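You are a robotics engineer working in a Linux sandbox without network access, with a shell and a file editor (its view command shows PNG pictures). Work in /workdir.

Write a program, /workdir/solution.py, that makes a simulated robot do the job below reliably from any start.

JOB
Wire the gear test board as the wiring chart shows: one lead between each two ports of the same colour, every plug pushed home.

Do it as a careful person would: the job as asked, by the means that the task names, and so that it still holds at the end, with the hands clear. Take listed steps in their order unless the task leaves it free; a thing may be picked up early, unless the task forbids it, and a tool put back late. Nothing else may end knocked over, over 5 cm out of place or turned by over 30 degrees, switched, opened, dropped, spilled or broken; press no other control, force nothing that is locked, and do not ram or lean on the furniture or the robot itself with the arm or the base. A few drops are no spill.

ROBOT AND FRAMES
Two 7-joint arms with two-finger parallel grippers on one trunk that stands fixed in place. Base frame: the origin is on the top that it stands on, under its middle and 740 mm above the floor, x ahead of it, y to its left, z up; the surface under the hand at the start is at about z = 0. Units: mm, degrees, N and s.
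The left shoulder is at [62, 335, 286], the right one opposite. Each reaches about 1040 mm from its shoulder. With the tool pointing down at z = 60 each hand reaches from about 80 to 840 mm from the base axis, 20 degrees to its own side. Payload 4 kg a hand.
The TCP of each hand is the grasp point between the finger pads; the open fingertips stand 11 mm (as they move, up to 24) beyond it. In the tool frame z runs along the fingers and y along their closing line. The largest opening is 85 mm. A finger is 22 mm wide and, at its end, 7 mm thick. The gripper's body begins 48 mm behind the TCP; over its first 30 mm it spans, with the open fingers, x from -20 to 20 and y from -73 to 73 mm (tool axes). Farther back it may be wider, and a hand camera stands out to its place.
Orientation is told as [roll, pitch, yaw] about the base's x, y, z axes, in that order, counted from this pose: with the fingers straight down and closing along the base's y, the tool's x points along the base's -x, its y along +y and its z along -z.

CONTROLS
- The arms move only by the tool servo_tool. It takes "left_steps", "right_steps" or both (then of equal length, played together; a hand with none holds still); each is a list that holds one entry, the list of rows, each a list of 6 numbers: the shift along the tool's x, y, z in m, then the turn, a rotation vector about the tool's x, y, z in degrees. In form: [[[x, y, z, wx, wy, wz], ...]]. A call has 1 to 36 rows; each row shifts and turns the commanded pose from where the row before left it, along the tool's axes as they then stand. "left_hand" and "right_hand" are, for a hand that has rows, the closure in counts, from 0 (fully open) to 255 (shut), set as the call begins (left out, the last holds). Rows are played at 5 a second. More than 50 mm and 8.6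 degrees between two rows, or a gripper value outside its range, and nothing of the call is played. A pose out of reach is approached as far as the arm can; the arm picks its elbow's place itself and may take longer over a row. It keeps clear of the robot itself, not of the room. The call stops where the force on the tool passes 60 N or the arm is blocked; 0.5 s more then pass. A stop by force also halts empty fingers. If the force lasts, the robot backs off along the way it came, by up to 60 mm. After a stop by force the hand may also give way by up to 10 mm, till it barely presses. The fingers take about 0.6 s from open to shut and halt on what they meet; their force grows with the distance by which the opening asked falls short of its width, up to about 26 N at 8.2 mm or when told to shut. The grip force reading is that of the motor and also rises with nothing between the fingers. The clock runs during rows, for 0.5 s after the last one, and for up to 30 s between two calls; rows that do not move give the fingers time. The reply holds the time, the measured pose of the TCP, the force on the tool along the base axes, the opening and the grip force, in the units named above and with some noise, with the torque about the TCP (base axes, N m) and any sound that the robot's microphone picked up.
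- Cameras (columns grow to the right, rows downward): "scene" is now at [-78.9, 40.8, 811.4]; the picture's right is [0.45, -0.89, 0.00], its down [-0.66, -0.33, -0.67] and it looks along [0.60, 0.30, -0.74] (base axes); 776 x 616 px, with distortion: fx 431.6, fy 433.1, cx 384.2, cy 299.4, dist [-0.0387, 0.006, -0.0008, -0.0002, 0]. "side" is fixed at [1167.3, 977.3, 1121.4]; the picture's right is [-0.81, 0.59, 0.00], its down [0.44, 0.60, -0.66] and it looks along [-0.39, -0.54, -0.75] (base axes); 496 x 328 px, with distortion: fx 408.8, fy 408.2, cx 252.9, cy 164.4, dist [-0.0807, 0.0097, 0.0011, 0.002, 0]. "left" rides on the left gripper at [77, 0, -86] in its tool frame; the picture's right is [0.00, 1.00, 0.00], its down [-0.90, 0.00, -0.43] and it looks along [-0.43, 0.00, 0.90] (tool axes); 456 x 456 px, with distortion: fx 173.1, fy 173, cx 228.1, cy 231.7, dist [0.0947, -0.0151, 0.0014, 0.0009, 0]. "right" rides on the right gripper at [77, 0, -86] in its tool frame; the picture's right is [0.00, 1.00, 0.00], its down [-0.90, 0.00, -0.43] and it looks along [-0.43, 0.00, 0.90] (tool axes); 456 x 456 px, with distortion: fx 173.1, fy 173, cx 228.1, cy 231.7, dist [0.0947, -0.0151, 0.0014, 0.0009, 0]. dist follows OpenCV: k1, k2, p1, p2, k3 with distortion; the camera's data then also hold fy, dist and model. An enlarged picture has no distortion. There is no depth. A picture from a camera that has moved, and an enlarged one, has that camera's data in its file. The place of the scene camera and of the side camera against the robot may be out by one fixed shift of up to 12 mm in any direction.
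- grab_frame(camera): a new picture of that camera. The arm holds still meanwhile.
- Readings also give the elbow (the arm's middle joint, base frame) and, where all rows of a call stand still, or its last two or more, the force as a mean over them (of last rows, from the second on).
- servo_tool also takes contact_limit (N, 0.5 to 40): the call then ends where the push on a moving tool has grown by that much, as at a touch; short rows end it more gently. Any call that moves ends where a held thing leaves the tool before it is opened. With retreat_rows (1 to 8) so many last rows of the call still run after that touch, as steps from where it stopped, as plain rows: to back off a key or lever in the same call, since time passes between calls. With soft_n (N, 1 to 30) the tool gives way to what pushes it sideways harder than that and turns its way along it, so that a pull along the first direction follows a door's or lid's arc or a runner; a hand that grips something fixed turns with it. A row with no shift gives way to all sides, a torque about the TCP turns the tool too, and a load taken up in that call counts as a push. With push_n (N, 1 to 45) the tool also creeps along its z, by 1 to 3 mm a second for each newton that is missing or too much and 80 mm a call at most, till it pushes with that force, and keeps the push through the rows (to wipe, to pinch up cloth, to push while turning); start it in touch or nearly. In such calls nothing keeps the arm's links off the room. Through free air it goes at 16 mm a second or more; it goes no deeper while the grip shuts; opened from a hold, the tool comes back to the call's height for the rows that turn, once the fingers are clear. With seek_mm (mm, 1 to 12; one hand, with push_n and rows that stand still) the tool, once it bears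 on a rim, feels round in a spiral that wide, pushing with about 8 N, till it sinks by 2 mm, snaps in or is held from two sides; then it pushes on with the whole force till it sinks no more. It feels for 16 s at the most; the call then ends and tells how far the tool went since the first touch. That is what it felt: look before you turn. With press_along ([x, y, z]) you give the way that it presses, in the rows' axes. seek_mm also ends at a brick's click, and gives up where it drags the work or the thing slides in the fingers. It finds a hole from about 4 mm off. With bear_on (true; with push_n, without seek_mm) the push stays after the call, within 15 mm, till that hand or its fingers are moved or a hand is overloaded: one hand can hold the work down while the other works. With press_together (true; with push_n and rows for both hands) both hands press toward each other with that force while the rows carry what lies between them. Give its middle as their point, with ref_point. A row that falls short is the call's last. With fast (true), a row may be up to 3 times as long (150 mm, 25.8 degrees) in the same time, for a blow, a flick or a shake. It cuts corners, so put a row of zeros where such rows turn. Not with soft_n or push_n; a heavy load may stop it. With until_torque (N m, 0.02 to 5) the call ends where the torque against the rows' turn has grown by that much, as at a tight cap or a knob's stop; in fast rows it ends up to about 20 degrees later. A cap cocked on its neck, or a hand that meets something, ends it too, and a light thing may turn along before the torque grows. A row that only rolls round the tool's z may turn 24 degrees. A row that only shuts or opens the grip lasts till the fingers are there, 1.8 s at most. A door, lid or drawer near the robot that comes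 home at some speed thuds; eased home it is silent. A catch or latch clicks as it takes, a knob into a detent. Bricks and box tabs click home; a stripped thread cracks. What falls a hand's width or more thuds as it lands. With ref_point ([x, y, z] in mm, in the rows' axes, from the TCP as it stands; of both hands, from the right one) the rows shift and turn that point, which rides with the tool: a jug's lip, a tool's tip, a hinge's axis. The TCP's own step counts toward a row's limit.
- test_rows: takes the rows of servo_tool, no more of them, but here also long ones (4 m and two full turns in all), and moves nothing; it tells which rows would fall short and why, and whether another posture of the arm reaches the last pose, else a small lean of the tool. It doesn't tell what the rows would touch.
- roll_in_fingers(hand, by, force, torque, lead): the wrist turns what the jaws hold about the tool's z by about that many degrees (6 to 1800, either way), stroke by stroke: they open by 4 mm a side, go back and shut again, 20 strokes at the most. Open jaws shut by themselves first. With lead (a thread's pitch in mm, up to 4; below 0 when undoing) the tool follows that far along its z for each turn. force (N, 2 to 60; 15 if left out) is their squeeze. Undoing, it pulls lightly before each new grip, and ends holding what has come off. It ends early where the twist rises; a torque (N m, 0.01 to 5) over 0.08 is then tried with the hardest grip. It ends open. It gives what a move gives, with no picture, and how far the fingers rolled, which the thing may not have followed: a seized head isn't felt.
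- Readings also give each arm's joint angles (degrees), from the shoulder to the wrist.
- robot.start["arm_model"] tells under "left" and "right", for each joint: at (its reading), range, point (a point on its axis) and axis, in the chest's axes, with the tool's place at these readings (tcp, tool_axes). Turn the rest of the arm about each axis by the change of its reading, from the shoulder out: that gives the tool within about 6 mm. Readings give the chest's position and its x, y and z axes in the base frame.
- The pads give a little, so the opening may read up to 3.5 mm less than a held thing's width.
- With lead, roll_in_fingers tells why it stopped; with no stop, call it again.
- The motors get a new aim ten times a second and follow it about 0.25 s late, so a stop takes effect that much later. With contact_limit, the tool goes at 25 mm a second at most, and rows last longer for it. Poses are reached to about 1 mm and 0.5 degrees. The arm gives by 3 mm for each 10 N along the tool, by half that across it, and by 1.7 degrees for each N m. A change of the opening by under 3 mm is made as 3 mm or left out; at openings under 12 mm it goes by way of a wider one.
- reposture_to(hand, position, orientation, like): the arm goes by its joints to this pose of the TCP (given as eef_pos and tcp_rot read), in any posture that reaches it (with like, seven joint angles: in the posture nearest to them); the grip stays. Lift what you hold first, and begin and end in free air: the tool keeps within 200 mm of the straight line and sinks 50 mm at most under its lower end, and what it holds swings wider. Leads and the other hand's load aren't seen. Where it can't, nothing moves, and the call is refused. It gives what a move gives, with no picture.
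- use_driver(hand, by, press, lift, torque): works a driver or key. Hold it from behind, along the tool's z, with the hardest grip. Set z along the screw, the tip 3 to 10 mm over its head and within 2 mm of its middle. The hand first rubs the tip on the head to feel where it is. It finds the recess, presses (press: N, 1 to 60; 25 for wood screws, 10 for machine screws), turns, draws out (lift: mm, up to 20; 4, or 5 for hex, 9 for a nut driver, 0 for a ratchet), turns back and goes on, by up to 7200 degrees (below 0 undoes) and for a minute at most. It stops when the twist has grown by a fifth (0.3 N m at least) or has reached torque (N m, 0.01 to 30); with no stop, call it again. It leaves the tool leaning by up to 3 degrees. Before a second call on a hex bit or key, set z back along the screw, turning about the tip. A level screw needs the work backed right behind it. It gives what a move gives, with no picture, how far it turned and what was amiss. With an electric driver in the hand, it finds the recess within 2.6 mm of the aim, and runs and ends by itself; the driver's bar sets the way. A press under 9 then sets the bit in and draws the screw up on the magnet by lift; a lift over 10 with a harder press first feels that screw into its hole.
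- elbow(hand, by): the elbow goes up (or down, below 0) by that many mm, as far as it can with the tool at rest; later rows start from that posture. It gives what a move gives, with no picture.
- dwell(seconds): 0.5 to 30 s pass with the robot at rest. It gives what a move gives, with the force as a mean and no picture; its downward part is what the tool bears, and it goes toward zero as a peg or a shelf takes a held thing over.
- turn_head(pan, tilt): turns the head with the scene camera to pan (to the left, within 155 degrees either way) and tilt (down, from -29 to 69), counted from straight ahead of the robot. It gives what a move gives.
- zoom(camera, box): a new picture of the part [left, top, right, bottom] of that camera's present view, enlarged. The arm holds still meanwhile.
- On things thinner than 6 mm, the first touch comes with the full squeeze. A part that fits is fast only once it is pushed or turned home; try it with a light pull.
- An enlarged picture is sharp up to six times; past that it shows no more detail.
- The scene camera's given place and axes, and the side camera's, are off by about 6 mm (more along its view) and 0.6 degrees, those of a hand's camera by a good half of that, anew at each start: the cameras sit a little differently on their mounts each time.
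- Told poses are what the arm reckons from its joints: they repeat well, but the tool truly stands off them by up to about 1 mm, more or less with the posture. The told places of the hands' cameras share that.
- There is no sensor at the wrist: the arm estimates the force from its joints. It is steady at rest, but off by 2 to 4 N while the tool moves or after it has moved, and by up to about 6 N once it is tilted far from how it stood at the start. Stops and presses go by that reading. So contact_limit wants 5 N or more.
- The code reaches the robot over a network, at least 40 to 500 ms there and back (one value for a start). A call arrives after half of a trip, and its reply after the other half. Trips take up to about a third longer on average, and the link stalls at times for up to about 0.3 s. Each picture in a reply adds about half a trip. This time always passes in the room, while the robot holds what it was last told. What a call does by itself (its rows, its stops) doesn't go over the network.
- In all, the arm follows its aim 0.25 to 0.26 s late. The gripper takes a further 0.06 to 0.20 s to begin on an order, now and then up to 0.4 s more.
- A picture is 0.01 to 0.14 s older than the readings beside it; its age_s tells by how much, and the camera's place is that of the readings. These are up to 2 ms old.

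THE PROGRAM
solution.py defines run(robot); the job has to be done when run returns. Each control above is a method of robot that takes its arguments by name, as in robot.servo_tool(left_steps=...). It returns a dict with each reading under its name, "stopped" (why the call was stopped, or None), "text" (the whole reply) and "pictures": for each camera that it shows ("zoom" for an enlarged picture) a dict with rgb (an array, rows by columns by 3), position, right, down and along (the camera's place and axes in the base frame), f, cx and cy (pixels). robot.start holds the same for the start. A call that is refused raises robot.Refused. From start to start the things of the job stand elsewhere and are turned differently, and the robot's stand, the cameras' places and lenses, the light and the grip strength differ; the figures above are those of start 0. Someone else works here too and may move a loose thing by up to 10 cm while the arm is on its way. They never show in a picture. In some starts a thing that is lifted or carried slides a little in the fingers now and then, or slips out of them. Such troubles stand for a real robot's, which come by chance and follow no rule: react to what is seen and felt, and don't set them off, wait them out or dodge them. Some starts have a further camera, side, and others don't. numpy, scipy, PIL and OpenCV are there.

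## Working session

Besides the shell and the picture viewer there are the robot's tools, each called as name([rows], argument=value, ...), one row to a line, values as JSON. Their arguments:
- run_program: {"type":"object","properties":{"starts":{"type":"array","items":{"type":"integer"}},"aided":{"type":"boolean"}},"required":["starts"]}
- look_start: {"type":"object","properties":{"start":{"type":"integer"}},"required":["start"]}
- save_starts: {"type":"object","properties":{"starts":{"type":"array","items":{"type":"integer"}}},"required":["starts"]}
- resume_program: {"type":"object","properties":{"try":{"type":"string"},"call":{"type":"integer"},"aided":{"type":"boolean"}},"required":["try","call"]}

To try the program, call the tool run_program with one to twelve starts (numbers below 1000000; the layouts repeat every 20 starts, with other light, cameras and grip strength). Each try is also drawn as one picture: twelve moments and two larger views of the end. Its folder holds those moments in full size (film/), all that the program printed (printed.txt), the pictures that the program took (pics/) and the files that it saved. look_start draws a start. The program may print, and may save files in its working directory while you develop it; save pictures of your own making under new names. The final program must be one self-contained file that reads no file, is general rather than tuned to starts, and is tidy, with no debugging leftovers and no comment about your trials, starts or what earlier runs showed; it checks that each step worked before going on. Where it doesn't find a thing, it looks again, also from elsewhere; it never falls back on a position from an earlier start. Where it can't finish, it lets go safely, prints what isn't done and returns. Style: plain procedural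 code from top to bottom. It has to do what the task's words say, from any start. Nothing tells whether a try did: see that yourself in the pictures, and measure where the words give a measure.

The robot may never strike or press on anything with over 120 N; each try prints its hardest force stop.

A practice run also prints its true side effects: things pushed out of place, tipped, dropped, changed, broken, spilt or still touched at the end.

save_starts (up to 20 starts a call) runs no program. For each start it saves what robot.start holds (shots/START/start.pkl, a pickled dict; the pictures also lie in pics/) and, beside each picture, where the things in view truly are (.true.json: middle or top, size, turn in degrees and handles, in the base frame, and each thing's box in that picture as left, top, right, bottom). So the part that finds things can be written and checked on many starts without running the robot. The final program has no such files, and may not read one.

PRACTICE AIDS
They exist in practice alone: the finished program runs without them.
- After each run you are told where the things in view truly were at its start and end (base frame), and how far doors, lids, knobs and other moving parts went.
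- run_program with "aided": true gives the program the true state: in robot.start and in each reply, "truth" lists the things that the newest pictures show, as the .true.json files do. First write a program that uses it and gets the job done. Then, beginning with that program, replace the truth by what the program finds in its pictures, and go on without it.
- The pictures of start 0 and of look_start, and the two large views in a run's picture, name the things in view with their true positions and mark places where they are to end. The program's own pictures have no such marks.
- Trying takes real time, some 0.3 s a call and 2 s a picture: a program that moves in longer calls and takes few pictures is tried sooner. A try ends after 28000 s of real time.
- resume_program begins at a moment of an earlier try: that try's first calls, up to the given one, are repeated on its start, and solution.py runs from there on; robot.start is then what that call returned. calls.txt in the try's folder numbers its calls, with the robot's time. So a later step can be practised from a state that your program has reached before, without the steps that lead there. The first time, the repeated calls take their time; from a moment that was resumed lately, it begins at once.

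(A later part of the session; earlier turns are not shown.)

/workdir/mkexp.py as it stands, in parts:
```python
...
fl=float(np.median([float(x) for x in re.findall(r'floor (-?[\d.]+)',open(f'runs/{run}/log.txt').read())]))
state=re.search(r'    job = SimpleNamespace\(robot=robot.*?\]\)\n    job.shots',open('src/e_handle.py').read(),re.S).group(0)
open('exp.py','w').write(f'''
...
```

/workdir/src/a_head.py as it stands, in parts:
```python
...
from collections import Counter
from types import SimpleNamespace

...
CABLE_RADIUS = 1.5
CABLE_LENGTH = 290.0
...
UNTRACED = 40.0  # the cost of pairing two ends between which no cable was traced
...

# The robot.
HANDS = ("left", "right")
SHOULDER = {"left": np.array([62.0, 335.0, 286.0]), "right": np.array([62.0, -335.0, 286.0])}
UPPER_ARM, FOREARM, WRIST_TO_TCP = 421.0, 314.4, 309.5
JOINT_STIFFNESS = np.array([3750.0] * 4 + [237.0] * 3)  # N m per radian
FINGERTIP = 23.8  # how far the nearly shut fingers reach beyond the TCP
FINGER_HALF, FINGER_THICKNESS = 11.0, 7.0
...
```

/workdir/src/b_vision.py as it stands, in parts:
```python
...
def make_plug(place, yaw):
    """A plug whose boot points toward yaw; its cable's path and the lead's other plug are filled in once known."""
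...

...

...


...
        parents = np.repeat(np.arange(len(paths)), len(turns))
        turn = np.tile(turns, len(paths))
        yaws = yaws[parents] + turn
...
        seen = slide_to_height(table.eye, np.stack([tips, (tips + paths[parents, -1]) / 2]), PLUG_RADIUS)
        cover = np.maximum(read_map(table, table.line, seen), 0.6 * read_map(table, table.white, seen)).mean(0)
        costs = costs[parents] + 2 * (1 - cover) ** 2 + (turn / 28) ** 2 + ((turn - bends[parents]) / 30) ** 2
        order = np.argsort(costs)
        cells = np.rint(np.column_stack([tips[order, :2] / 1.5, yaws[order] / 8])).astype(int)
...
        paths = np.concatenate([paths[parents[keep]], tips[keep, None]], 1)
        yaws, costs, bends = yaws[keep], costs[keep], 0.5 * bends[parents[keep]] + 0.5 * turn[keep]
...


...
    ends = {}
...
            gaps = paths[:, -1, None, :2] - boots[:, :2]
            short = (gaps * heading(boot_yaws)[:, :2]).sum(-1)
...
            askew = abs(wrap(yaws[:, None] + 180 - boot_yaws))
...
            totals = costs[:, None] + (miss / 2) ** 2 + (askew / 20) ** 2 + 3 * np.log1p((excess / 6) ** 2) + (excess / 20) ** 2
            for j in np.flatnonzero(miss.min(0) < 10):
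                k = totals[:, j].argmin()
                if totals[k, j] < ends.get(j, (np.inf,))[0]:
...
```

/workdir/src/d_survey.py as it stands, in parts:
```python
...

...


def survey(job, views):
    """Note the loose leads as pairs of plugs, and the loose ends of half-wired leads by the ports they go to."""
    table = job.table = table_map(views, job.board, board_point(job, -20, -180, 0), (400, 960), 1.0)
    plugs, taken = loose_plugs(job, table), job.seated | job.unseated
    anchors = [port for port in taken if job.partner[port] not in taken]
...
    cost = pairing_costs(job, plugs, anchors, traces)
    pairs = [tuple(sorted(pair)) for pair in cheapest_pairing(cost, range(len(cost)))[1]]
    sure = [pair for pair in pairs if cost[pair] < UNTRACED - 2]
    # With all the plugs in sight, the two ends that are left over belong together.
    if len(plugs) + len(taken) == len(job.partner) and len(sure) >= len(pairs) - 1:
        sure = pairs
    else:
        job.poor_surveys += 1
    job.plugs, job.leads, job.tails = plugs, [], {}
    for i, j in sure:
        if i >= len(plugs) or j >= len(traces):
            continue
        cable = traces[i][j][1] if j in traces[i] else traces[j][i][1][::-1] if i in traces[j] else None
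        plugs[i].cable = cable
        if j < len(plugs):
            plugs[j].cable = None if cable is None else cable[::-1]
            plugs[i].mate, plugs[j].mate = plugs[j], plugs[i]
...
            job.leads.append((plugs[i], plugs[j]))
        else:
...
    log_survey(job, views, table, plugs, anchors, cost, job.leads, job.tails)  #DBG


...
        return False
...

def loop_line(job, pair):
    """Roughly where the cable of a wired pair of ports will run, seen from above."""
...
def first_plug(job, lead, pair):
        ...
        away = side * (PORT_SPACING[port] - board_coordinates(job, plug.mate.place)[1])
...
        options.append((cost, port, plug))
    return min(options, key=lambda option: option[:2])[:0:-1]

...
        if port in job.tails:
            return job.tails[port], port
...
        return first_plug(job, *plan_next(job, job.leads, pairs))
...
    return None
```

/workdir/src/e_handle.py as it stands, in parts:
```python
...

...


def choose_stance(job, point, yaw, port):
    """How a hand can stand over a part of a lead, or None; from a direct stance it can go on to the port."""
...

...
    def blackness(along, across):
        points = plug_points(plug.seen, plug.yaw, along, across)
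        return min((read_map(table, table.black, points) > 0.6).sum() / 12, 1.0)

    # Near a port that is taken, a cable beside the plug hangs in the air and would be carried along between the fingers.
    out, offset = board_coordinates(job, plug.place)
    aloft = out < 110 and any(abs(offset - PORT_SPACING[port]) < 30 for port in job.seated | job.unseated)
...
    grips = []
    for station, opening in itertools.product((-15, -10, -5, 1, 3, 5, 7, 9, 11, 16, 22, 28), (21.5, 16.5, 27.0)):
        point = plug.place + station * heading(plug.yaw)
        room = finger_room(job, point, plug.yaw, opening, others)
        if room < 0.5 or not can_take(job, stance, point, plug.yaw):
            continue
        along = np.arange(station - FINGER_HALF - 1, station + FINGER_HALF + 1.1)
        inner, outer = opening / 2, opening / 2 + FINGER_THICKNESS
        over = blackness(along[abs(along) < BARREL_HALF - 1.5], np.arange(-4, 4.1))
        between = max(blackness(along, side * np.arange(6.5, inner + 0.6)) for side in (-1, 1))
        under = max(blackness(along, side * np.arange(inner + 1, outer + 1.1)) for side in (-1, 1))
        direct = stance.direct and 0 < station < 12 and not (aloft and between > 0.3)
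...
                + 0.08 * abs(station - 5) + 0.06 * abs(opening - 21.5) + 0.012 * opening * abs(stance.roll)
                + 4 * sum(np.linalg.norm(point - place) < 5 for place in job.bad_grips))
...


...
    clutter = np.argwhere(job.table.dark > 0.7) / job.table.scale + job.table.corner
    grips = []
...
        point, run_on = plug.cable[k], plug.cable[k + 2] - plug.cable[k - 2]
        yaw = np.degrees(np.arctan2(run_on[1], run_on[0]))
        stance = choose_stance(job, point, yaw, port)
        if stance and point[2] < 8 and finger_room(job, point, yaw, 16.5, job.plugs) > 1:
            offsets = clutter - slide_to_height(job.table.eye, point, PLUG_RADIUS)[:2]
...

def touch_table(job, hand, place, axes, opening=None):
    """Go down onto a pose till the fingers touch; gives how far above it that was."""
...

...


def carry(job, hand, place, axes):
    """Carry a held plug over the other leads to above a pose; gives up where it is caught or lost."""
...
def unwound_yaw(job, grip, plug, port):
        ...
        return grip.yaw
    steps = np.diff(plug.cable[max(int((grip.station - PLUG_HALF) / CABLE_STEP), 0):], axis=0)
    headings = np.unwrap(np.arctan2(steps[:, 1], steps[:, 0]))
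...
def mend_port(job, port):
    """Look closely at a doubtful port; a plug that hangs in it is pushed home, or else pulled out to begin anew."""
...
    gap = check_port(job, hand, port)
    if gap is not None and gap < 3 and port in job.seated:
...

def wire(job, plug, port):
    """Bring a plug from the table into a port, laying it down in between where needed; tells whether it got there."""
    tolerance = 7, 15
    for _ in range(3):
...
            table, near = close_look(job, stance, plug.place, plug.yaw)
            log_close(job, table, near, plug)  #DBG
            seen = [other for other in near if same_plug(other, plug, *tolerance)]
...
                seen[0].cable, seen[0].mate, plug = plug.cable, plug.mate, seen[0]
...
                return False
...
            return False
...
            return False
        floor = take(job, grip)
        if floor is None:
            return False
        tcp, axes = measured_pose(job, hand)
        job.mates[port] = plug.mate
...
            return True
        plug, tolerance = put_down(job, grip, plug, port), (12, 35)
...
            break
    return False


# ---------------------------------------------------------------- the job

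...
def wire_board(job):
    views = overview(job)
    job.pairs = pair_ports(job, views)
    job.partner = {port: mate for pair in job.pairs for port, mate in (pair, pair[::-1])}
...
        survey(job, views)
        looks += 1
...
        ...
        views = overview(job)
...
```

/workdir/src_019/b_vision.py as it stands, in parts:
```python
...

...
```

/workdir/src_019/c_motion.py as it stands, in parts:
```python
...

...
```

View /workdir/v/m.png

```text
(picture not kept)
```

```bash
cd /workdir
python - <<'EOF'
from ed import edit
t=open('src/b_vision.py').read()
old=t[t.index('def trace_cable('):]
new='''def boot_end(plug):
    return plug.place + PLUG_HALF * heading(plug.yaw)


def follow_cable(table, plug):
    """Follow the dark line from a plug's boot; yields, step by step, the length and the likeliest paths, yaws and costs."""
    turns, start = np.array([0, -4, 4, -9, 9, -15, 15, -23, 23.0]), boot_end(plug)
    paths = np.array([[start + side * heading(plug.yaw + 90)] for side in (0, -1, 1, -2.5, 2.5)])
    yaws, costs, bends = np.full(len(paths), float(plug.yaw)), np.zeros(len(paths)), np.zeros(len(paths))
    for length in np.arange(CABLE_STEP, CABLE_LENGTH + 40, CABLE_STEP):
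        parents = np.repeat(np.arange(len(paths)), len(turns))
        turn = np.tile(turns, len(paths))
        yaws = yaws[parents] + turn
        tips = paths[parents, -1] + CABLE_STEP * heading(yaws)
        tips[:, 2] = CABLE_RADIUS + (start[2] - CABLE_RADIUS) * (1 + np.cos(np.pi * min(length / 110, 1))) / 2
        seen = slide_to_height(table.eye, np.stack([tips, (tips + paths[parents, -1]) / 2]), PLUG_RADIUS)
        cover = np.maximum(read_map(table, table.line, seen), 0.6 * read_map(table, table.white, seen)).mean(0)
        costs = costs[parents] + 2 * (1 - cover) ** 2 + (turn / 28) ** 2 + ((turn - bends[parents]) / 30) ** 2
        order = np.argsort(costs)
        cells = np.rint(np.column_stack([tips[order, :2] / 1.5, yaws[order] / 8])).astype(int)
        keep = order[np.sort(np.unique(cells @ [1 << 24, 1 << 12, 1], return_index=True)[1])][:250]
        paths = np.concatenate([paths[parents[keep]], tips[keep, None]], 1)
        yaws, costs, bends = yaws[keep], costs[keep], 0.5 * bends[parents[keep]] + 0.5 * turn[keep]
        yield length, paths, yaws, costs


def trace_cable(table, plug, plugs):
    """Where a plug's cable may end: {index among the plugs: (cost, path)}."""
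    boots, boot_yaws = np.reshape([boot_end(p) for p in plugs], (-1, 3)), np.array([p.yaw for p in plugs])
    ends = {}
    for length, paths, yaws, costs in follow_cable(table, plug):
        if length > CABLE_LENGTH - 70 and plugs:
            gaps = paths[:, -1, None, :2] - boots[:, :2]
            short = (gaps * heading(boot_yaws)[:, :2]).sum(-1)
            miss = np.hypot((gaps * heading(boot_yaws + 90)[:, :2]).sum(-1), np.maximum(abs(short) - CABLE_STEP / 2, 0))
            askew = abs(wrap(yaws[:, None] + 180 - boot_yaws))
            excess = length + short - CABLE_LENGTH
            totals = costs[:, None] + (miss / 2) ** 2 + (askew / 20) ** 2 + 3 * np.log1p((excess / 6) ** 2) + (excess / 20) ** 2
            for j in np.flatnonzero(miss.min(0) < 10):
                k = totals[:, j].argmin()
                if totals[k, j] < ends.get(j, (np.inf,))[0]:
                    ends[j] = (totals[k, j], paths[k])
    return ends


def hidden_mate(table, plug):
    """The plug that is not seen but has to lie where a plug's cable runs out."""
    paths, yaws = next(step[1:3] for step in follow_cable(table, plug) if step[0] >= CABLE_LENGTH)
    mate = make_plug(np.append((paths[0, -1] + PLUG_HALF * heading(yaws[0]))[:2], PLUG_RADIUS), yaws[0] + 180)
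    mate.cable, mate.mate, mate.hidden = paths[0, ::-1], plug, True
    return mate
'''
edit('b_vision.py',(old,new),
 ('return SimpleNamespace(place=place, yaw=wrap(yaw), cable=None, mate=None)','return SimpleNamespace(place=place, yaw=wrap(yaw), cable=None, mate=None, hidden=False)'))
edit('a_head.py',('CABLE_LENGTH = 290.0\n','CABLE_LENGTH = 290.0\nCABLE_STEP = 4.0  # between the points of a traced cable\n'))

t=open('src/d_survey.py').read()
old=t[t.index('def survey('):t.index('def loop_line(')]
new='''def ported_plug(job, port):
    return make_plug(job.board.ports[port] + BARREL_HALF * job.board.out, job.board.yaw)


def survey(job, views):
    """Note the loose leads as pairs of plugs, and the loose ends of half-wired leads by the ports they go to."""
    table = job.table = table_map(views, job.board, board_point(job, -20, -180, 0), (400, 960), 1.0)
    plugs, taken = loose_plugs(job, table), job.seated | job.unseated
    anchors = [port for port in taken if job.partner[port] not in taken]
    traces = [trace_cable(table, plug, plugs) for plug in plugs + [ported_plug(job, port) for port in anchors]]
    cost = pairing_costs(job, plugs, anchors, traces)
    pairs = [tuple(sorted(pair)) for pair in cheapest_pairing(cost, range(len(cost)))[1]]
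    sure = [pair for pair in pairs if cost[pair] < UNTRACED - 2]
    # With all the plugs in sight, the two ends that are left over belong together.
    if len(plugs) + len(taken) == len(job.partner) and len(sure) >= len(pairs) - 1:
        sure = pairs
    else:
        job.poor_surveys += 1
    job.plugs, job.leads, job.tails = plugs, [], {}
    for i, j in sure:
        if i >= len(plugs) or j >= len(traces):
            continue
        cable = traces[i][j][1] if j in traces[i] else traces[j][i][1][::-1] if i in traces[j] else None
        plugs[i].cable = cable
        if j < len(plugs):
            plugs[j].cable = None if cable is None else cable[::-1]
            plugs[i].mate, plugs[j].mate = plugs[j], plugs[i]
            plugs[i].doubt = plugs[j].doubt = cost[i, j]
            job.leads.append((plugs[i], plugs[j]))
        else:
            plugs[i].mate = ported_plug(job, anchors[j - len(plugs)])
            job.tails[job.partner[anchors[j - len(plugs)]]] = plugs[i]
    log_survey(job, views, table, plugs, anchors, cost, job.leads, job.tails)  #DBG


def miswired(job, port):
    """Whether the cables from a port and from its partner run to two loose plugs rather than to each other."""
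    if not job.leads or not {port, job.partner[port]} <= job.seated:
        return False
    ones, others = (trace_cable(job.table, ported_plug(job, end), job.plugs) for end in (port, job.partner[port]))
    log("wiring", port, min([ones[i][0] + others[j][0] - job.plugs[i].doubt for i, j in itertools.product(ones, others) if job.plugs[i].mate is job.plugs[j]], default=99))  #DBG
    return any(job.plugs[i].mate is job.plugs[j] and ones[i][0] + others[j][0] < job.plugs[i].doubt - 2
               for i, j in itertools.product(ones, others))


'''
edit('d_survey.py',(old,new))
t=open('src/d_survey.py').read()
old=t[t.index('def next_task('):]
new='''def next_task(job, looks):
    """The plug to take next and its port, or None for another look; half-wired leads come first, unless that keeps failing."""
    taken = job.seated | job.unseated
    pairs = [pair for pair in job.pairs if not set(pair) & taken]
    halves = [job.partner[port] for port in taken if job.partner[port] not in taken]
    port = min(halves, key=lambda port: job.tries[port], default=None)
    if halves and (job.tries[port] < 4 or not (job.leads and pairs)):
        if port in job.tails:
            return job.tails[port], port
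        return (hidden_mate(job.table, ported_plug(job, job.partner[port])), port) if looks > 1 else None
    if job.leads and pairs:
        return first_plug(job, *plan_next(job, job.leads, pairs))
    if job.plugs and pairs and looks > 1:
        plug = min(job.plugs, key=lambda plug: failures(job, plug))
        plug.mate = hidden_mate(job.table, plug)
        plug.cable = plug.mate.cable[::-1]
        return first_plug(job, (plug, plug.mate), pairs[0])
    return None
'''
edit('d_survey.py',(old,new),
 ('        cost = max(35 - away, 0) + 0.2 * max(away - 100, 0) + 50 * hemmed_in(job, plug) + 60 * failures(job, plug)\n',
  '        cost = (max(35 - away, 0) + 0.2 * max(away - 100, 0) + 50 * hemmed_in(job, plug)\n                + 60 * failures(job, plug) + 200 * plug.hidden)\n'))

t=open('src/e_handle.py').read()
old=t[t.index('def choose_grip('):t.index('def touch_table(')]
new='''def plug_grips(job, stance, table, plug, others):
    """The places along a plug where the fingers meet no other plug, and the openings, each with a cost for the cables they meet."""
    def blackness(along, across):
        points = plug_points(plug.seen, plug.yaw, along, across)
        return min((read_map(table, table.black, points) > 0.6).sum() / 12, 1.0)

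    # Near a port that is taken, a cable beside the plug hangs in the air and would be carried along between the fingers.
    out, offset = board_coordinates(job, plug.place)
    aloft = out < 110 and any(abs(offset - PORT_SPACING[port]) < 30 for port in job.seated | job.unseated)
    crossings = [along for along in range(-33, 9) if blackness([along - 1, along, along + 1], np.arange(-5, 5.1)) > 0.55]
    draw = min(max(crossings) + 37, 48) if crossings else 30 * (out < 50)
    grips = []
    for station, opening in itertools.product((-15, -10, -5, 1, 3, 5, 7, 9, 11, 16, 22, 28), (21.5, 16.5, 27.0)):
        point = plug.place + station * heading(plug.yaw)
        room = finger_room(job, point, plug.yaw, opening, others)
        if room < 0.5 or not can_take(job, stance, point, plug.yaw):
            continue
        along = np.arange(station - FINGER_HALF - 1, station + FINGER_HALF + 1.1)
        inner, outer = opening / 2, opening / 2 + FINGER_THICKNESS
        over = blackness(along[abs(along) < BARREL_HALF - 1.5], np.arange(-4, 4.1))
        between = max(blackness(along, side * np.arange(6.5, inner + 0.6)) for side in (-1, 1))
        under = max(blackness(along, side * np.arange(inner + 1, outer + 1.1)) for side in (-1, 1))
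        direct = stance.direct and 0 < station < 12 and not (aloft and between > 0.3)
        cost = (14 * over + (4 + 5 * aloft) * between + under + 3 * (not direct) + 0.4 * max(5 - room, 0)
                + 0.08 * abs(station - 5) + 0.06 * abs(opening - 21.5) + 0.012 * opening * abs(stance.roll)
                + 4 * sum(np.linalg.norm(point - place) < 5 for place in job.bad_grips))
        grips.append(SimpleNamespace(cost=cost, stance=stance, point=point, yaw=plug.yaw, station=station, opening=opening,
                                     direct=direct, beside=max(between, under) > 0.2 and station < 20, draw=draw))
    return grips


def cable_grips(job, plug, port):
    """The stretches of a plug's cable that a hand can take, each with a cost for its distance and for what lies beside it."""
    clutter = np.argwhere(job.table.dark > 0.7) / job.table.scale + job.table.corner
    grips = []
    for k in range(9 if plug.hidden else 3, 34, 2):
        point, run_on = plug.cable[k], plug.cable[k + 2] - plug.cable[k - 2]
        yaw = np.degrees(np.arctan2(run_on[1], run_on[0]))
        stance = choose_stance(job, point, yaw, port)
        if stance and point[2] < 8 and finger_room(job, point, yaw, 16.5, job.plugs) > 1:
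            offsets = clutter - slide_to_height(job.table.eye, point, PLUG_RADIUS)[:2]
            along, across = abs(offsets @ heading(yaw)[:2]), abs(offsets @ heading(yaw + 90)[:2])
            crossing = min(((along < 13) & (across > 4) & (across < 16)).sum() / 15, 1.0)
            cost = (CABLE_GRIP + 6 * crossing + k / 6 + abs(stance.lean) / 10 + abs(stance.roll) / 2 + stance.flip / 180
                    + 4 * sum(np.linalg.norm(point - place) < 10 for place in job.bad_grips))
            grips.append(SimpleNamespace(cost=cost, stance=stance, point=point, yaw=yaw, station=PLUG_HALF + CABLE_STEP * k,
                                         opening=16.5, direct=False, beside=False, draw=45))
    return grips


'''
edit('e_handle.py',(old,new))
edit('a_head.py',('\n\n# The robot.','\nCABLE_GRIP = 8.0  # the cost of taking a lead by its cable rather than by its plug\n\n# The robot.'))
edit('e_handle.py',('def carry(job, hand, place, axes):','''def draw_out(job, grip):
    """Draw the held part back along the table, so that its plug comes out from under what lies over it."""
    place, axes = job.aim[grip.stance.hand]
    ways = [length * heading(grip.yaw) for length in range(grip.draw, 0, -12)]
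    way = next((way for way in ways if can_take(job, grip.stance, grip.point + way, grip.yaw)), None)
    if way is not None:
        log("draw", grip.draw, np.linalg.norm(way).round())  #DBG
        move(job, grip.stance.hand, [(place + 2 * UP, axes, 2), (place + 3 * UP + way, axes, 5)], contact_limit=9)


def carry(job, hand, place, axes):'''),
 ('plug.cable[max(int(grip.station - PLUG_HALF) // 4, 0):]','plug.cable[max(int((grip.station - PLUG_HALF) / CABLE_STEP), 0):]'))
t=open('src/e_handle.py').read()
old=t[t.index('def wire(job'):t.index('# ---------------------------------------------------------------- the job')]
new='''def wire(job, plug, port):
    """Bring a plug from the table into a port, laying it down in between where needed; tells whether it got there."""
    tolerance = 7, 15
    for _ in range(3):
        stance, grips = choose_stance(job, plug.place + 6 * heading(plug.yaw), plug.yaw, port), []
        log("wire", port, plug.place.round(), round(plug.yaw), stance and list(vars(stance).values()), "hidden" * plug.hidden)  #DBG
        if stance and not plug.hidden:
            table, near = close_look(job, stance, plug.place, plug.yaw)
            log_close(job, table, near, plug)  #DBG
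            seen = [other for other in near if same_plug(other, plug, *tolerance)]
            if len(seen) == 1:
                seen[0].cable, seen[0].mate, plug = plug.cable, plug.mate, seen[0]
                grips = plug_grips(job, stance, table, plug, [other for other in near if other is not plug])
            elif failures(job, plug) < 2:
                return False
        if plug.cable is not None and all(grip.cost > CABLE_GRIP for grip in grips):
            grips += cable_grips(job, plug, port)
        if not grips:
            return False
        grip = min(grips, key=lambda grip: grip.cost)
        hand, by_cable = grip.stance.hand, grip.stance is not stance
        if by_cable and not go_to(job, hand, *grasp_pose(grip.stance, grip.point, grip.yaw, LOOK_HEIGHT - FINGERTIP)):
            return False
        floor = take(job, grip)
        if floor is None:
            return False
        tcp, axes = measured_pose(job, hand)
        job.mates[port] = plug.mate
        draw_out(job, grip)
        if grip.direct and insert(job, hand, (plug.place + floor * UP - tcp) @ axes * [1, 0, 1], port):
            return True
        plug, tolerance = put_down(job, grip, plug, port), (12, 35)
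        if by_cable:
            break
    return False


'''
edit('e_handle.py',(old,new))
t=open('src/e_handle.py').read()
old=t[t.index('    idle = 0\n'):t.index('        views = overview(job)\n        doubtful')]
new='''    looks, newest = 0, None
    while len(job.seated) < len(job.partner) and sum(job.tries.values()) < 40 and looks < 4:
        survey(job, views)
        looks += 1
        if newest is not None and job.mends[newest] < 2 and miswired(job, newest):
            job.mends[newest] += 1
            if unplug(job, handier(job, newest), newest, 1):
                job.seated.discard(newest)
        elif task := next_task(job, looks):
            plug, port = task
            job.tries[port] += 1
            looks, newest = 0, port
            if not wire(job, plug, port):
                job.setbacks.append(plug)
'''
edit('e_handle.py',(old,new),
 ('    hand = max(HANDS, key=lambda hand: port_margin(job, hand, port) + 15 * (hand == job.working))\n    gap = check_port','    hand = handier(job, port)\n    gap = check_port'),
 ('def choose_stance(','''def handier(job, port):
    return max(HANDS, key=lambda hand: port_margin(job, hand, port) + 15 * (hand == job.working))


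def choose_stance('''))
EOF
python build.py; for r in 015_start35 019_start55 015_start34 019_start54; do head -1 runs/$r/log.txt | cut -c1-260; done; python --version
```

```text
1353 lines
    l 22.2 5 goal [630.0, 260.0, 300.0] [630.2, 260.1, 300.6] [0.3, -0.1, -179.6] F [-0.7, -0.8, -0.9] op 85.2 q [7.0, 38.2, 0.7, 52.9, -0.7, 89.0, -6.8] el [318.9, 304.0, 616.1] None []
    l 21.8 5 goal [630.0, 260.0, 300.0] [629.4, 259.6, 299.1] [-0.3, -0.2, 179.7] F [-1.4, -0.3, -1.4] op 85.1 q [7.7, 38.3, 1.5, 53.1, -0.7, 88.9, -6.2] el [319.0, 300.0, 616.0] None []
    l 23.9 5 goal [630.0, 260.0, 300.0] [630.4, 261.4, 300.2] [0.1, 0.0, -179.7] F [-0.9, 1.1, 0.6] op 85.1 q [6.8, 38.2, 0.2, 53.0, -0.2, 88.8, -6.9] el [319.0, 305.0, 616.8] None []
    l 23.4 5 goal [630.0, 260.0, 300.0] [630.7, 259.6, 300.7] [-0.3, -0.2, -179.8] F [0.4, 1.1, -0.3] op 85.2 q [6.2, 38.6, -1.9, 52.4, 1.5, 89.3, -7.9] el [321.0, 307.0, 614.9] None []
Python 3.13.15
```

```bash
cd /workdir && python - <<'EOF'
import pickle,glob
for f in sorted(glob.glob('shots/*/start.pkl'),key=lambda f:int(f.split('/')[1])%20):
    s=pickle.load(open(f,'rb')); n=int(f.split('/')[1])
    if n>=20 or n in (14,19,3): print(n,s['left_eef_pos'],s['right_eef_pos'],s['right_joint angles'])
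EOF
```

```text
3 [518.4, 426.0, 322.5] [373.6, -43.7, 412.8] [37.6, 15.6, -6.9, 68.8, 1.9, 95.6, 136.1]
14 [307.3, 216.4, 412.1] [499.4, -335.3, 244.3] [43.9, 34.8, 73.2, 94.1, -34.2, 77.0, -145.5]
34 [360.1, 286.4, 394.9] [499.0, -334.9, 243.6] [-33.2, 29.1, -49.6, 91.2, 23.0, 70.6, 159.4]
19 [420.0, 345.8, 360.8] [372.3, -54.4, 352.3] [34.6, 14.7, -9.0, 81.3, 2.3, 84.3, 136.5]
```

```bash
cd /workdir && python - <<'EOF'
from ed import edit
edit('e_handle.py',('''            job.mends[newest] += 1
            if unplug(job, handier(job, newest), newest, 1):
                job.seated.discard(newest)
''','''            job.mends[newest] += 1
            job.seated.discard(newest)
            if not any(unplug(job, handier(job, newest), newest, gap) for gap in (1, 3)):
                return
'''),
('''        raise_arms(job)
        if find_board(job) and all(calibrate(job, hand) for hand in HANDS):
            wire_board(job)
            survey(job, overview(job))  #DBG
        else:
            print("The board's ports were not found.")
''','''        if not raise_arms(job):
            print("The arms could not be brought into their working posture.")
        elif find_board(job) and all(calibrate(job, hand) for hand in HANDS):
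            wire_board(job)
            survey(job, overview(job))  #DBG
        else:
            print("The board's ports were not found.")
'''))
edit('c_motion.py',('''    for hand, place in (("right", [470, -350, 440]), ("left", [520, 335, 440])):
        job.reading = job.robot.reposture_to(hand=hand, position=place, orientation=[0, 0, 180], like=[0, 25, 0, 60, 0, 95, 0])
        job.aim[hand] = measured_pose(job, hand)
''','''    for (ahead, aside, height), hand in itertools.product(((0, 0, 440), (-70, 80, 480), (70, 0, 390), (0, -100, 480)), HANDS[::-1]):
        place = [520 + ahead, 335 + aside, height] if hand == "left" else [470 + ahead, -350 - aside, height]
        if hand not in job.aim:
            with suppress(job.robot.Refused):
                job.reading = job.robot.reposture_to(hand=hand, position=place, orientation=[0, 0, 180], like=WORKING_POSTURE)
                job.aim[hand] = measured_pose(job, hand)
    return len(job.aim) == len(HANDS)
'''))
edit('a_head.py',('from types import','from contextlib import suppress\nfrom types import'),
 ('FINGERTIP = 23.8','WORKING_POSTURE = [0, 25, 0, 60, 0, 95, 0]\nFINGERTIP = 23.8'))
EOF
cat > wiring.py <<'EOF'
import sys
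from margins import *
for d in sum([sorted(glob.glob(f'runs/{a}*')) for a in sys.argv[1:]],[]):
    run=d[5:]; job=newjob(run); out=[]; newest={}; last=None
    for l in open(d+'/log.txt'):
        if l.startswith('wire'): last=int(l.split()[1])
        if l.startswith('SURVEY'): newest[int(l.split()[1])]=last
    S.log=lambda *a: out.append((round(float(a[2])),n)) if a[0]=='wiring' else None
    for n,shot,ns,ports in surveys(run):
        job.seated=set(ports); job.leads=[]
        if newest[n] is None or not {newest[n],job.partner[newest[n]]}<=job.seated or ns==16: continue
        S.survey(job,[view(run,s) for s in (shot-2,shot-1,shot)]); S.miswired(job,newest[n])
    print(run,sorted(out)[:2],end='; ',flush=True)
EOF
(python wiring.py 015 > v/m15.txt 2>&1 &) ; time python wiring.py 019; sleep 3; cat v/m15.txt
```

```text
019_start36 [(51, 15), (99, 3)]; 019_start37 [(39, 15), (99, 3)]; 019_start38 [(64, 15), (99, 3)]; 019_start39 [(99, 3), (99, 6)]; 019_start40 [(99, 3), (99, 5)]; 019_start41 [(99, 3), (99, 5)]; 019_start42 [(99, 3), (99, 5)]; 019_start43 [(99, 3), (99, 5)]; 019_start44 [(99, 3), (99, 5)]; 019_start48 [(99, 3), (99, 5)]; 019_start54 [(56, 11), (99, 3)]; 019_start55 [(17, 3), (99, 5)]; 015_start25 [(36, 11), (99, 3)]; 015_start26 [(99, 3), (99, 5)]; 015_start27 [(68, 11), (99, 3)]; 015_start29 [(99, 3), (99, 5)]; 015_start30 [(99, 3), (99, 5)]; 015_start31 [(46, 11), (99, 3)]; 015_start32 [(35, 15), (99, 3)]; 015_start33 [(26, 5), (99, 3)]; 015_start34 [(52, 12), (99, 3)]; 015_start35 [(17, 3), (99, 5)]; 
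real	3m5.750s
user	2m3.129s
sys	0m1.732s
```

```bash
cd /workdir && python lg.py 019_start39 14 30 | cut -c1-200 | tail -32; tail -12 runs/019_start39/calls.txt | cut -c1-100; grep -n zoom runs/019_start55/calls.txt | sed -n '15,20p' | cut -c1-100; ls shots
```

```text
close 104 []
SURVEY 19 shot 107 t 873.5 plugs 1 seated 15 minlike 1.38 leads [] tails [(6,0,[5.0,40.0])] 
wire 6 [590. 198. 6.] -48 [left, 0, 0, 17, False, 4.55]
close 108 [([-0.3, 0.5], -1, 1.33)]
take c6.1 st28 op16 touch 0.7 floor 0.5 width 2.3
  STOP l 890.3 14 goal [661.5, 192.7, 75.0] [608.3, 173.8, 53.2] [0.4, -17.4, 130.4] F [-1.7, 1.4, -2.9] op 2.3 the force on the tool changed by as much as w
put down [585. 200. 6.] -49
wire 6 [585. 200. 6.] -49 [left, 0, -11, 9, False, 6.21]
close 109 [([3.6, -1.6], -8, 1.43)]
take c7.3 st28 op16 touch 0.4 floor 0.5 width 1.7
  STOP l 911.9 15 goal [679.9, 192.7, 75.0] [605.2, 175.9, 46.6] [11.1, -8.9, 121.1] F [-1.7, 0.6, -3.3] op 1.3 the force on the tool changed by as much as w
put down [584. 200. 6.] -57
wire 6 [584. 200. 6.] -57 [left, 0, -11, 17, False, 7.71]
close 110 [([4.6, -0.7], -4, 1.34)]
SURVEY 20 shot 113 t 923.8 plugs 1 seated 15 minlike 1.34 leads [] tails [(6,0,[2.0,40.0])] 
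wire 6 [589. 199. 6.] -62 [left, 0, -11, 17, False, 7.74]
close 114 [([-0.4, 0.0], 0, 1.39)]
take c6.8 st43 op16 touch 0.8 floor 0.8 width 2.3 [612. 164. 2.] -38 [left, 0, 0, 0, True_, -1.0]
  STOP l 945.0 12 goal [673.0, 192.7, 75.0] [610.2, 166.5, 70.0] [0.0, 0.1, 142.5] F [-0.6, 1.1, -2.4] op 2.3 the force on the tool changed by as much as w
put down [576. 193. 6.] -38
SURVEY 21 shot 117 t 957.4 plugs 0 seated 15 minlike 9 leads [] tails [] 
SURVEY 22 shot 120 t 960.5 plugs 1 seated 15 minlike 1.26 leads [] tails [(6,0,[6.0,40.0])] 7:1.9
wire 6 [572. 183. 6.] -39 [left, 0, -11, 17, False, 7.63]
close 121 [([0.5, -1.2], 4, 1.41)]
take c1.2 st43 op16 touch 0.6 floor 0.6 width 2.3 [608. 160. 2.] -33 [left, 0, 0, 0, True_, -1.0]
  STOP l 980.0 14 goal [683.0, 112.7, 75.0] [605.1, 164.4, 62.9] [-0.1, -0.1, 146.7] F [-0.1, 0.7, -1.8] op 2.3 the force on the tool changed by as much as w
put down [569. 188. 6.] -33
SURVEY 23 shot 124 t 990.9 plugs 0 seated 15 minlike 9 leads [] tails [] 
SURVEY 24 shot 127 t 994.4 plugs 0 seated 15 minlike 9 leads [] tails [] 
SURVEY 25 shot 130 t 997.6 plugs 0 seated 15 minlike 9 leads [] tails [] 
SURVEY 26 shot 133 t 1000.6 plugs 0 seated 15 minlike 9 leads [] tails [] 
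SURVEY 27 shot 139 t 1006.4 plugs 0 seated 15 minlike 9 leads [] tails [] 
615 1000.6 s servo_tool
616 1000.9 s zoom
617 1001.3 s zoom
618 1001.7 s zoom
619 1004.2 s servo_tool
620 1004.5 s zoom
621 1004.9 s zoom
622 1005.3 s zoom
623 1006.4 s servo_tool
624 1006.6 s zoom
625 1007.0 s zoom
626 1007.4 s zoom
35:35 58.8 s zoom
42:42 76.1 s zoom
58:58 90.4 s zoom
59:59 90.5 s zoom
60:60 90.6 s zoom
62:62 94.3 s zoom
0
1
10
11
12
13
14
15
16
17
18
19
2
3
34
4
5
6
7
8
9
```

save_starts(starts=[39,55])

```text
shots/39: start.pkl, pics/000_scene.true.json, pics/000_right.true.json, pics/000_left.true.json, pics/000_side.true.json
shots/55: start.pkl, pics/000_scene.true.json, pics/000_right.true.json, pics/000_left.true.json, pics/000_side.true.json
```

```bash
cd /workdir && python -c "
import cv2,numpy as np
fs=['runs/019_start39/s%02d.jpg'%n for n in (14,15,16,26)]
ims=[cv2.resize(cv2.imread(f)[:230,200:560],None,fx=1.4,fy=1.4) for f in fs]
cv2.imwrite('v/m.png',np.vstack([np.hstack(ims[:2]),np.hstack(ims[2:])]))"; python lg.py 019_start39 14 16 | cut -c1-150; grep zoom runs/019_start39/calls.txt | sed -n '78,90p' | tr '\n' ';'
cat > body.py <<'EOF'
job.tries[99] = 34
wire_board(job)
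survey(job, overview(job))
print(sorted(job.seated))
EOF
python mkexp.py 019_start39 0,1,2,3,4,5,7,8,9,10,11,12,13,14,15 "" body.py
```

```text
SURVEY 14 shot 78 t 612.4 plugs 4 seated 12 minlike 1.32 leads [(2,3,-4),(0,1,-4)] tails [] 
wire 7 [680. 79. 6.] -6 [left, 0, 0, 0, True_, -0.05]
close 79 [([-5.3, -38.4], -3, 1.48), ([-0.1, -0.2], 2, 1.48)]
take c1.3 st5 op16 direct beside touch 3.6 floor 0.7 width 10.9
shot 80 []
held dip 0.5 nose -0.1 aside 1.3 [0.17 0.11]
push home -1.7:24(-0.0,0.1)
SURVEY 15 shot 83 t 656.5 plugs 3 seated 13 minlike 1.32 leads [(0,2,-3)] tails [(5,1,[4.0,12.0])] 
wire 5 [668. 44. 6.] 54 [left, 0, 0, 0, True_, -0.13]
close 84 [([-0.3, -0.5], -3, 1.49)]
take c0.0 st5 op21 direct touch 0.5 floor 0.5 width 10.9
shot 85 []
held dip 0.9 nose 0.3 aside 1.0 [0.19 0.12]
push home -0.3:17(0.2,0.1)
SURVEY 16 shot 88 t 700.2 plugs 2 seated 14 minlike 1.33 leads [(0,1,-3)] tails [] 
wire 4 [630. 119. 6.] -35 [left, 0, 0, 0, True_, -0.95]
close 89 [([19.8, 33.3], 3, 1.49), ([0.1, -0.3], -3, 1.47)]
take c0.0 st5 op21 direct touch 0.6 floor 0.6 width 10.9
shot 90 []
held dip -0.2 nose -0.8 aside 1.1 [0.17 0.11]
push home -0.7:20(0.1,-0.2)
391 613.5 s zoom;393 617.0 s zoom;400 636.3 s zoom;419 656.7 s zoom;420 657.1 s zoom;421 657.5 s zoom;423 661.8 s zoom;430 680.2 s zoom;447 700.5 s zoom;448 700.9 s zoom;449 701.3 s zoom;451 705.1 s zoom;458 722.4 s zoom;1380 lines
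```

View /workdir/v/m.png

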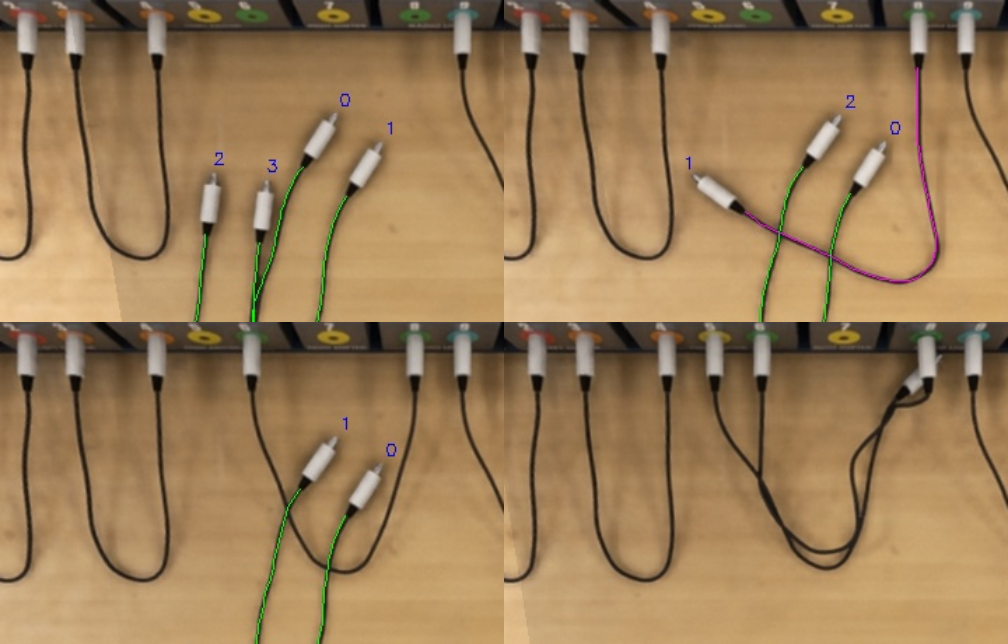

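resume_program(try="019_start39", call=622)

```text
start 39: the program ran to its end; ended at 1198 s after 106 calls; force stops 0; side effects: none; picture: runs/021_start39/film.png
truly, at the start (base frame, mm): gear lead middle [802.0, -126.0, 3.0]; white plug middle [711.0, -100.0, 6.0], turned 62.0 degrees; white plug middle [730.0, -65.0, 6.0], turned 64.0 degrees; gear lead middle [730.0, -66.0, 2.0]; white plug middle [641.0, -32.0, 6.0], turned 56.0 degrees; white plug middle [662.0, 0.0, 6.0], turned 56.0 degrees; gear lead middle [769.0, 49.0, 2.0]; white plug middle [675.0, 43.0, 6.0], turned 82.0 degrees; white plug middle [680.0, 80.0, 6.0], turned 82.0 degrees; gear lead middle [724.0, 103.0, 2.0]; white plug middle [629.0, 121.0, 6.0], turned 58.0 degrees; white plug middle [650.0, 153.0, 6.0], turned 58.0 degrees; gear lead middle [715.0, 283.0, 2.0]; white plug middle [643.0, 223.0, 6.0], turned 118.0 degrees; white plug middle [625.0, 256.0, 6.0], turned 118.0 degrees; gear lead middle [713.0, 328.0, 4.0]
truly, at the end (base frame, mm): gear lead middle [654.0, -104.0, 16.0]; white plug middle [563.0, -127.0, 30.0], turned 90.0 degrees; white plug middle [563.0, -72.0, 30.0], turned 90.0 degrees; gear lead middle [654.0, -12.0, 16.0]; white plug middle [563.0, -40.0, 30.0], turned 90.0 degrees; white plug middle [563.0, 15.0, 30.0], turned 90.0 degrees; gear lead middle [643.0, 113.0, 18.0]; white plug middle [563.0, 79.0, 30.0], turned 89.0 degrees; white plug middle [565.0, 189.0, 30.0], turned 89.0 degrees; gear lead middle [679.0, 82.0, 14.0]; white plug middle [563.0, 47.0, 30.0], turned 90.0 degrees; white plug middle [670.0, 161.0, 10.0], turned 37.0 degrees; gear lead middle [649.0, 292.0, 18.0]; white plug middle [563.0,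 221.0, 30.0], turned 90.0 degrees; white plug middle [563.0, 363.0, 30.0], turned 90.0 degrees; gear lead middle [653.0, 304.0, 13.0]
[0, 1, 2, 3, 4, 5, 7, 8, 9, 10, 11, 12, 13, 14, 15]
```

```bash
cd /workdir && python lg.py 021_start39 0 30 | cut -c1-190; python -c "
import cv2,numpy as np,glob
fs=sorted(glob.glob('runs/021_start39/s*.jpg'))
ims=[cv2.imread(f)[:230,230:560] for f in fs]
while len(ims)%4: ims.append(0*ims[0])
cv2.imwrite('v/m.png',np.vstack([np.hstack(ims[i:i+4]) for i in range(0,len(ims),4)]))"
```

```text
SURVEY 1 shot 3 t 1006.8 plugs 0 seated 15 minlike 9 leads [] tails [] 
SURVEY 2 shot 6 t 1009.9 plugs 0 seated 15 minlike 9 leads [] tails [] 
wire 6 [556. 185. 6.] -26 None hidden
take c15.5 st59 op16 touch 0.6 floor 0.6 width 2.3 [609. 160. 2.] -19 [left, 0, 0, 0, True_, -1.0]
draw 45 45.0
  STOP l 1029.5 9 goal [669.0, 112.7, 75.0] [659.2, 130.5, 71.4] [-0.2, -0.2, 173.1] F [-2.7, 2.1, -1.3] op 2.3 the force on the tool changed by as much as w
put down [601. 138. 6.] -7
SURVEY 3 shot 9 t 1040.7 plugs 1 seated 15 minlike 1.26 leads [] tails [(6,0,[9.0,40.0])] 7:1.9
wire 6 [606. 153. 6.] -66 [left, 0, -6, 0, True_, 0.5]
close 10 [([-0.8, -1.5], 1, 1.46)]
take c4.0 st11 op16 direct beside touch 3.0 floor 0.6 width 2.0
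take failed, touch 3.0
SURVEY 4 shot 13 t 1061.3 plugs 1 seated 15 minlike 1.15 leads [] tails [(6,0,[5.0,40.0])] 7:1.9
wire 6 [603. 157. 6.] -71 [left, 0, -11, 0, True_, 2.05]
close 14 [([-0.7, -0.6], 1, 1.32)]
  STOP l 1076.0 3 goal [614.5, 136.8, 29.7] [614.6, 135.8, 32.4] [10.9, -0.2, 109.4] F [-0.2, 0.0, 2.8] op 0.0 the held thing left the tool; the commanded p
take c9.5 st22 op16 touch 3.2 floor 0.6 width 0.0
take failed, touch 3.2
SURVEY 5 shot 17 t 1083.3 plugs 1 seated 15 minlike 1.13 leads [] tails [(6,0,[6.0,40.0])] 7:2.3
wire 6 [601. 156. 6.] -72 [left, 0, -11, 0, True_, 2.02]
close 18 [([-0.5, -0.3], 2, 1.34)]
take c8.0 st11 op16 direct beside touch 2.9 floor 0.6 width 1.7
take failed, touch 2.9
SURVEY 6 shot 21 t 1105.3 plugs 1 seated 15 minlike 1.34 leads [] tails [(6,0,[9.0,40.0])] 7:2.4
wire 6 [578. 154. 6.] -62 None
take c10.0 st43 op16 touch 0.7 floor 0.7 width 2.3 [602. 123. 2.] -10 [left, 0, 0, 0, True_, -1.0]
draw 45 45.0
put down [620. 103. 6.] 0
SURVEY 7 shot 24 t 1137.2 plugs 1 seated 15 minlike 1.29 leads [] tails [(6,0,[7.0,40.0])] 7:2.1
wire 6 [607. 113. 6.] -10 [left, 0, 0, 0, True_, -1.0]
close 25 [([0.3, 1.0], 6, 1.45)]
take c3.8 st-5 op21 touch 0.5 floor 0.5 width 10.9
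put down [660. 153. 6.] 0
wire 6 [660. 153. 6.] 0 [left, 0, 0, 0, True_, -0.66]
close 26 [([-8.8, 2.6], 9, 1.41)]
take c3.8 st-5 op21 touch 0.4 floor 0.4 width 10.9
put down [680. 153. 6.] 0
wire 6 [680. 153. 6.] 0 [left, 0, 0, 0, True_, -0.38]
close 27 [([-12.2, 6.9], -3, 1.4)]
SURVEY 8 shot 33 t 1197.2 plugs 1 seated 15 minlike 1.38 leads [] tails [(6,0,[11.0,40.0])] 7:1.8
```

View /workdir/v/m.png

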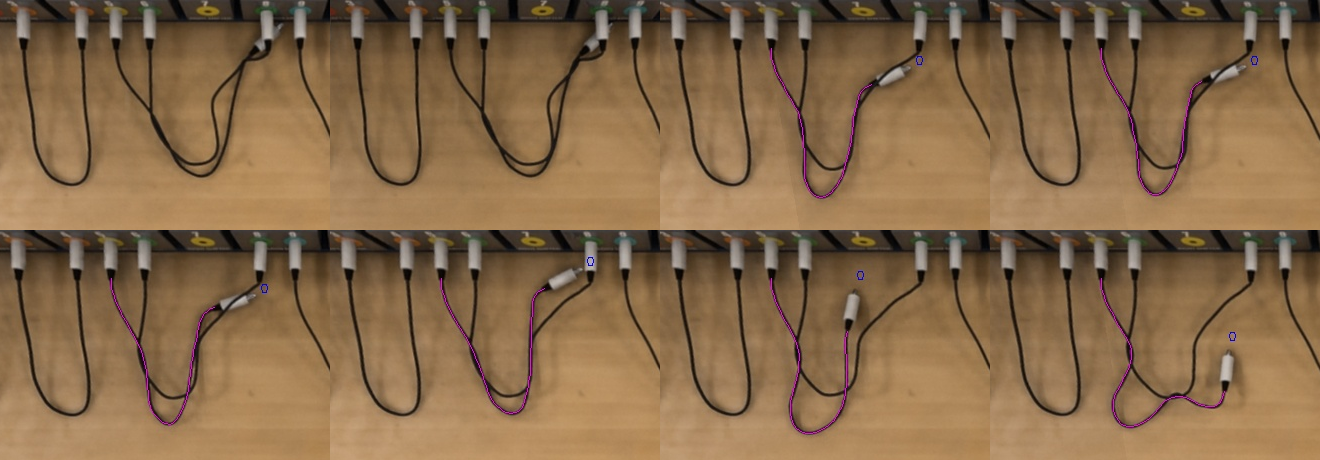

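```bash
cd /workdir && cat shots.py; python - <<'EOF'
import cv2,glob,numpy as np
from off import files
f=files('021_start39'); print(len(f))
ims=[]
for n in (10,18,25,26):
    a=cv2.resize(cv2.imread(f[n-1]),(300,300)); b=cv2.resize(cv2.imread('runs/021_start39/c%03d.jpg'%n),(300,300)); ims.append(np.vstack([a,b]))
cv2.imwrite('v/m.png',np.hstack(ims))
EOF
```

```text
import sys,glob,subprocess
# usage: shots.py run cols scale n...   (n = job.shots number)
run,cols,sc=sys.argv[1:4]
fs=sorted(glob.glob(f'runs/{run}/pics/*_zoom.png'),key=lambda f:int(f.split('/')[-1].split('_')[0]))
subprocess.run(['python','mont.py','v/m.png',cols,sc]+[fs[int(n)-1] if n.isdigit() else f'runs/{run}/{n}.jpg' for n in sys.argv[4:]])
34
```

View /workdir/v/m.png

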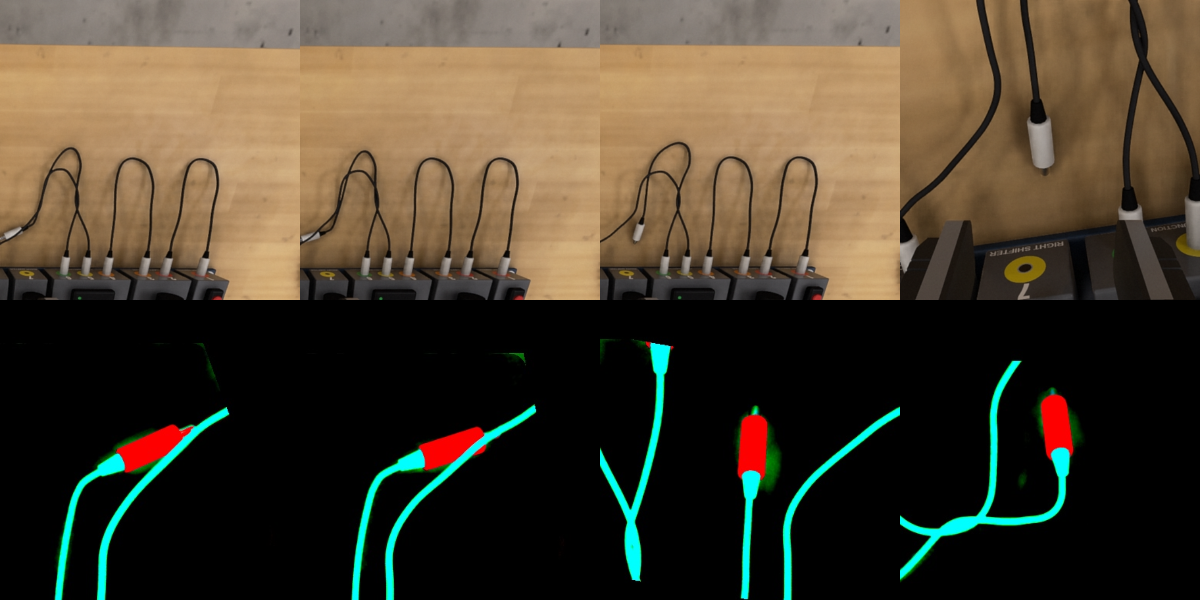

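```bash
cd /workdir && python - <<'EOF'
from off import *
import types
job=types.SimpleNamespace(board=calib('019_start39')['left'][1],seated=set(range(16))-{6},unseated=set())
for n,pt in ((25,(607,113)),(26,(660,153))):
    v=S.make_view(picture(files('021_start39')[n]),calib('019_start39')['left'][0])
    t=S.table_map([v],job.board,np.array(pt)-65.,(130,130),3.0)
    p=S.loose_plugs(job,t)[0]
    print(p.place.round(1),p.seen.round(1),round(p.yaw))
    print([(a,int((S.read_map(t,t.black,S.plug_points(p.seen,p.yaw,[a],np.arange(-4,4.1)))>0.6).sum())) for a in range(7,15)])
    print([(a,int((S.read_map(t,t.white,S.plug_points(p.seen,p.yaw,[a],np.arange(-4,4.1)))>0.6).sum())) for a in range(-16,-9)])
EOF
```

```text
[607.7 114.2   5.5] [606.1 114.3   5.5] -3
[(7, 0), (8, 0), (9, 0), (10, 2), (11, 7), (12, 8), (13, 8), (14, 7)]
[(-16, 0), (-15, 0), (-14, 5), (-13, 9), (-12, 9), (-11, 9), (-10, 9)]
[651.4 155.4   5.5] [649.5 155.1   5.5] 9
[(7, 0), (8, 0), (9, 0), (10, 5), (11, 7), (12, 8), (13, 8), (14, 7)]
[(-16, 0), (-15, 0), (-14, 0), (-13, 6), (-12, 8), (-11, 9), (-10, 9)]
```

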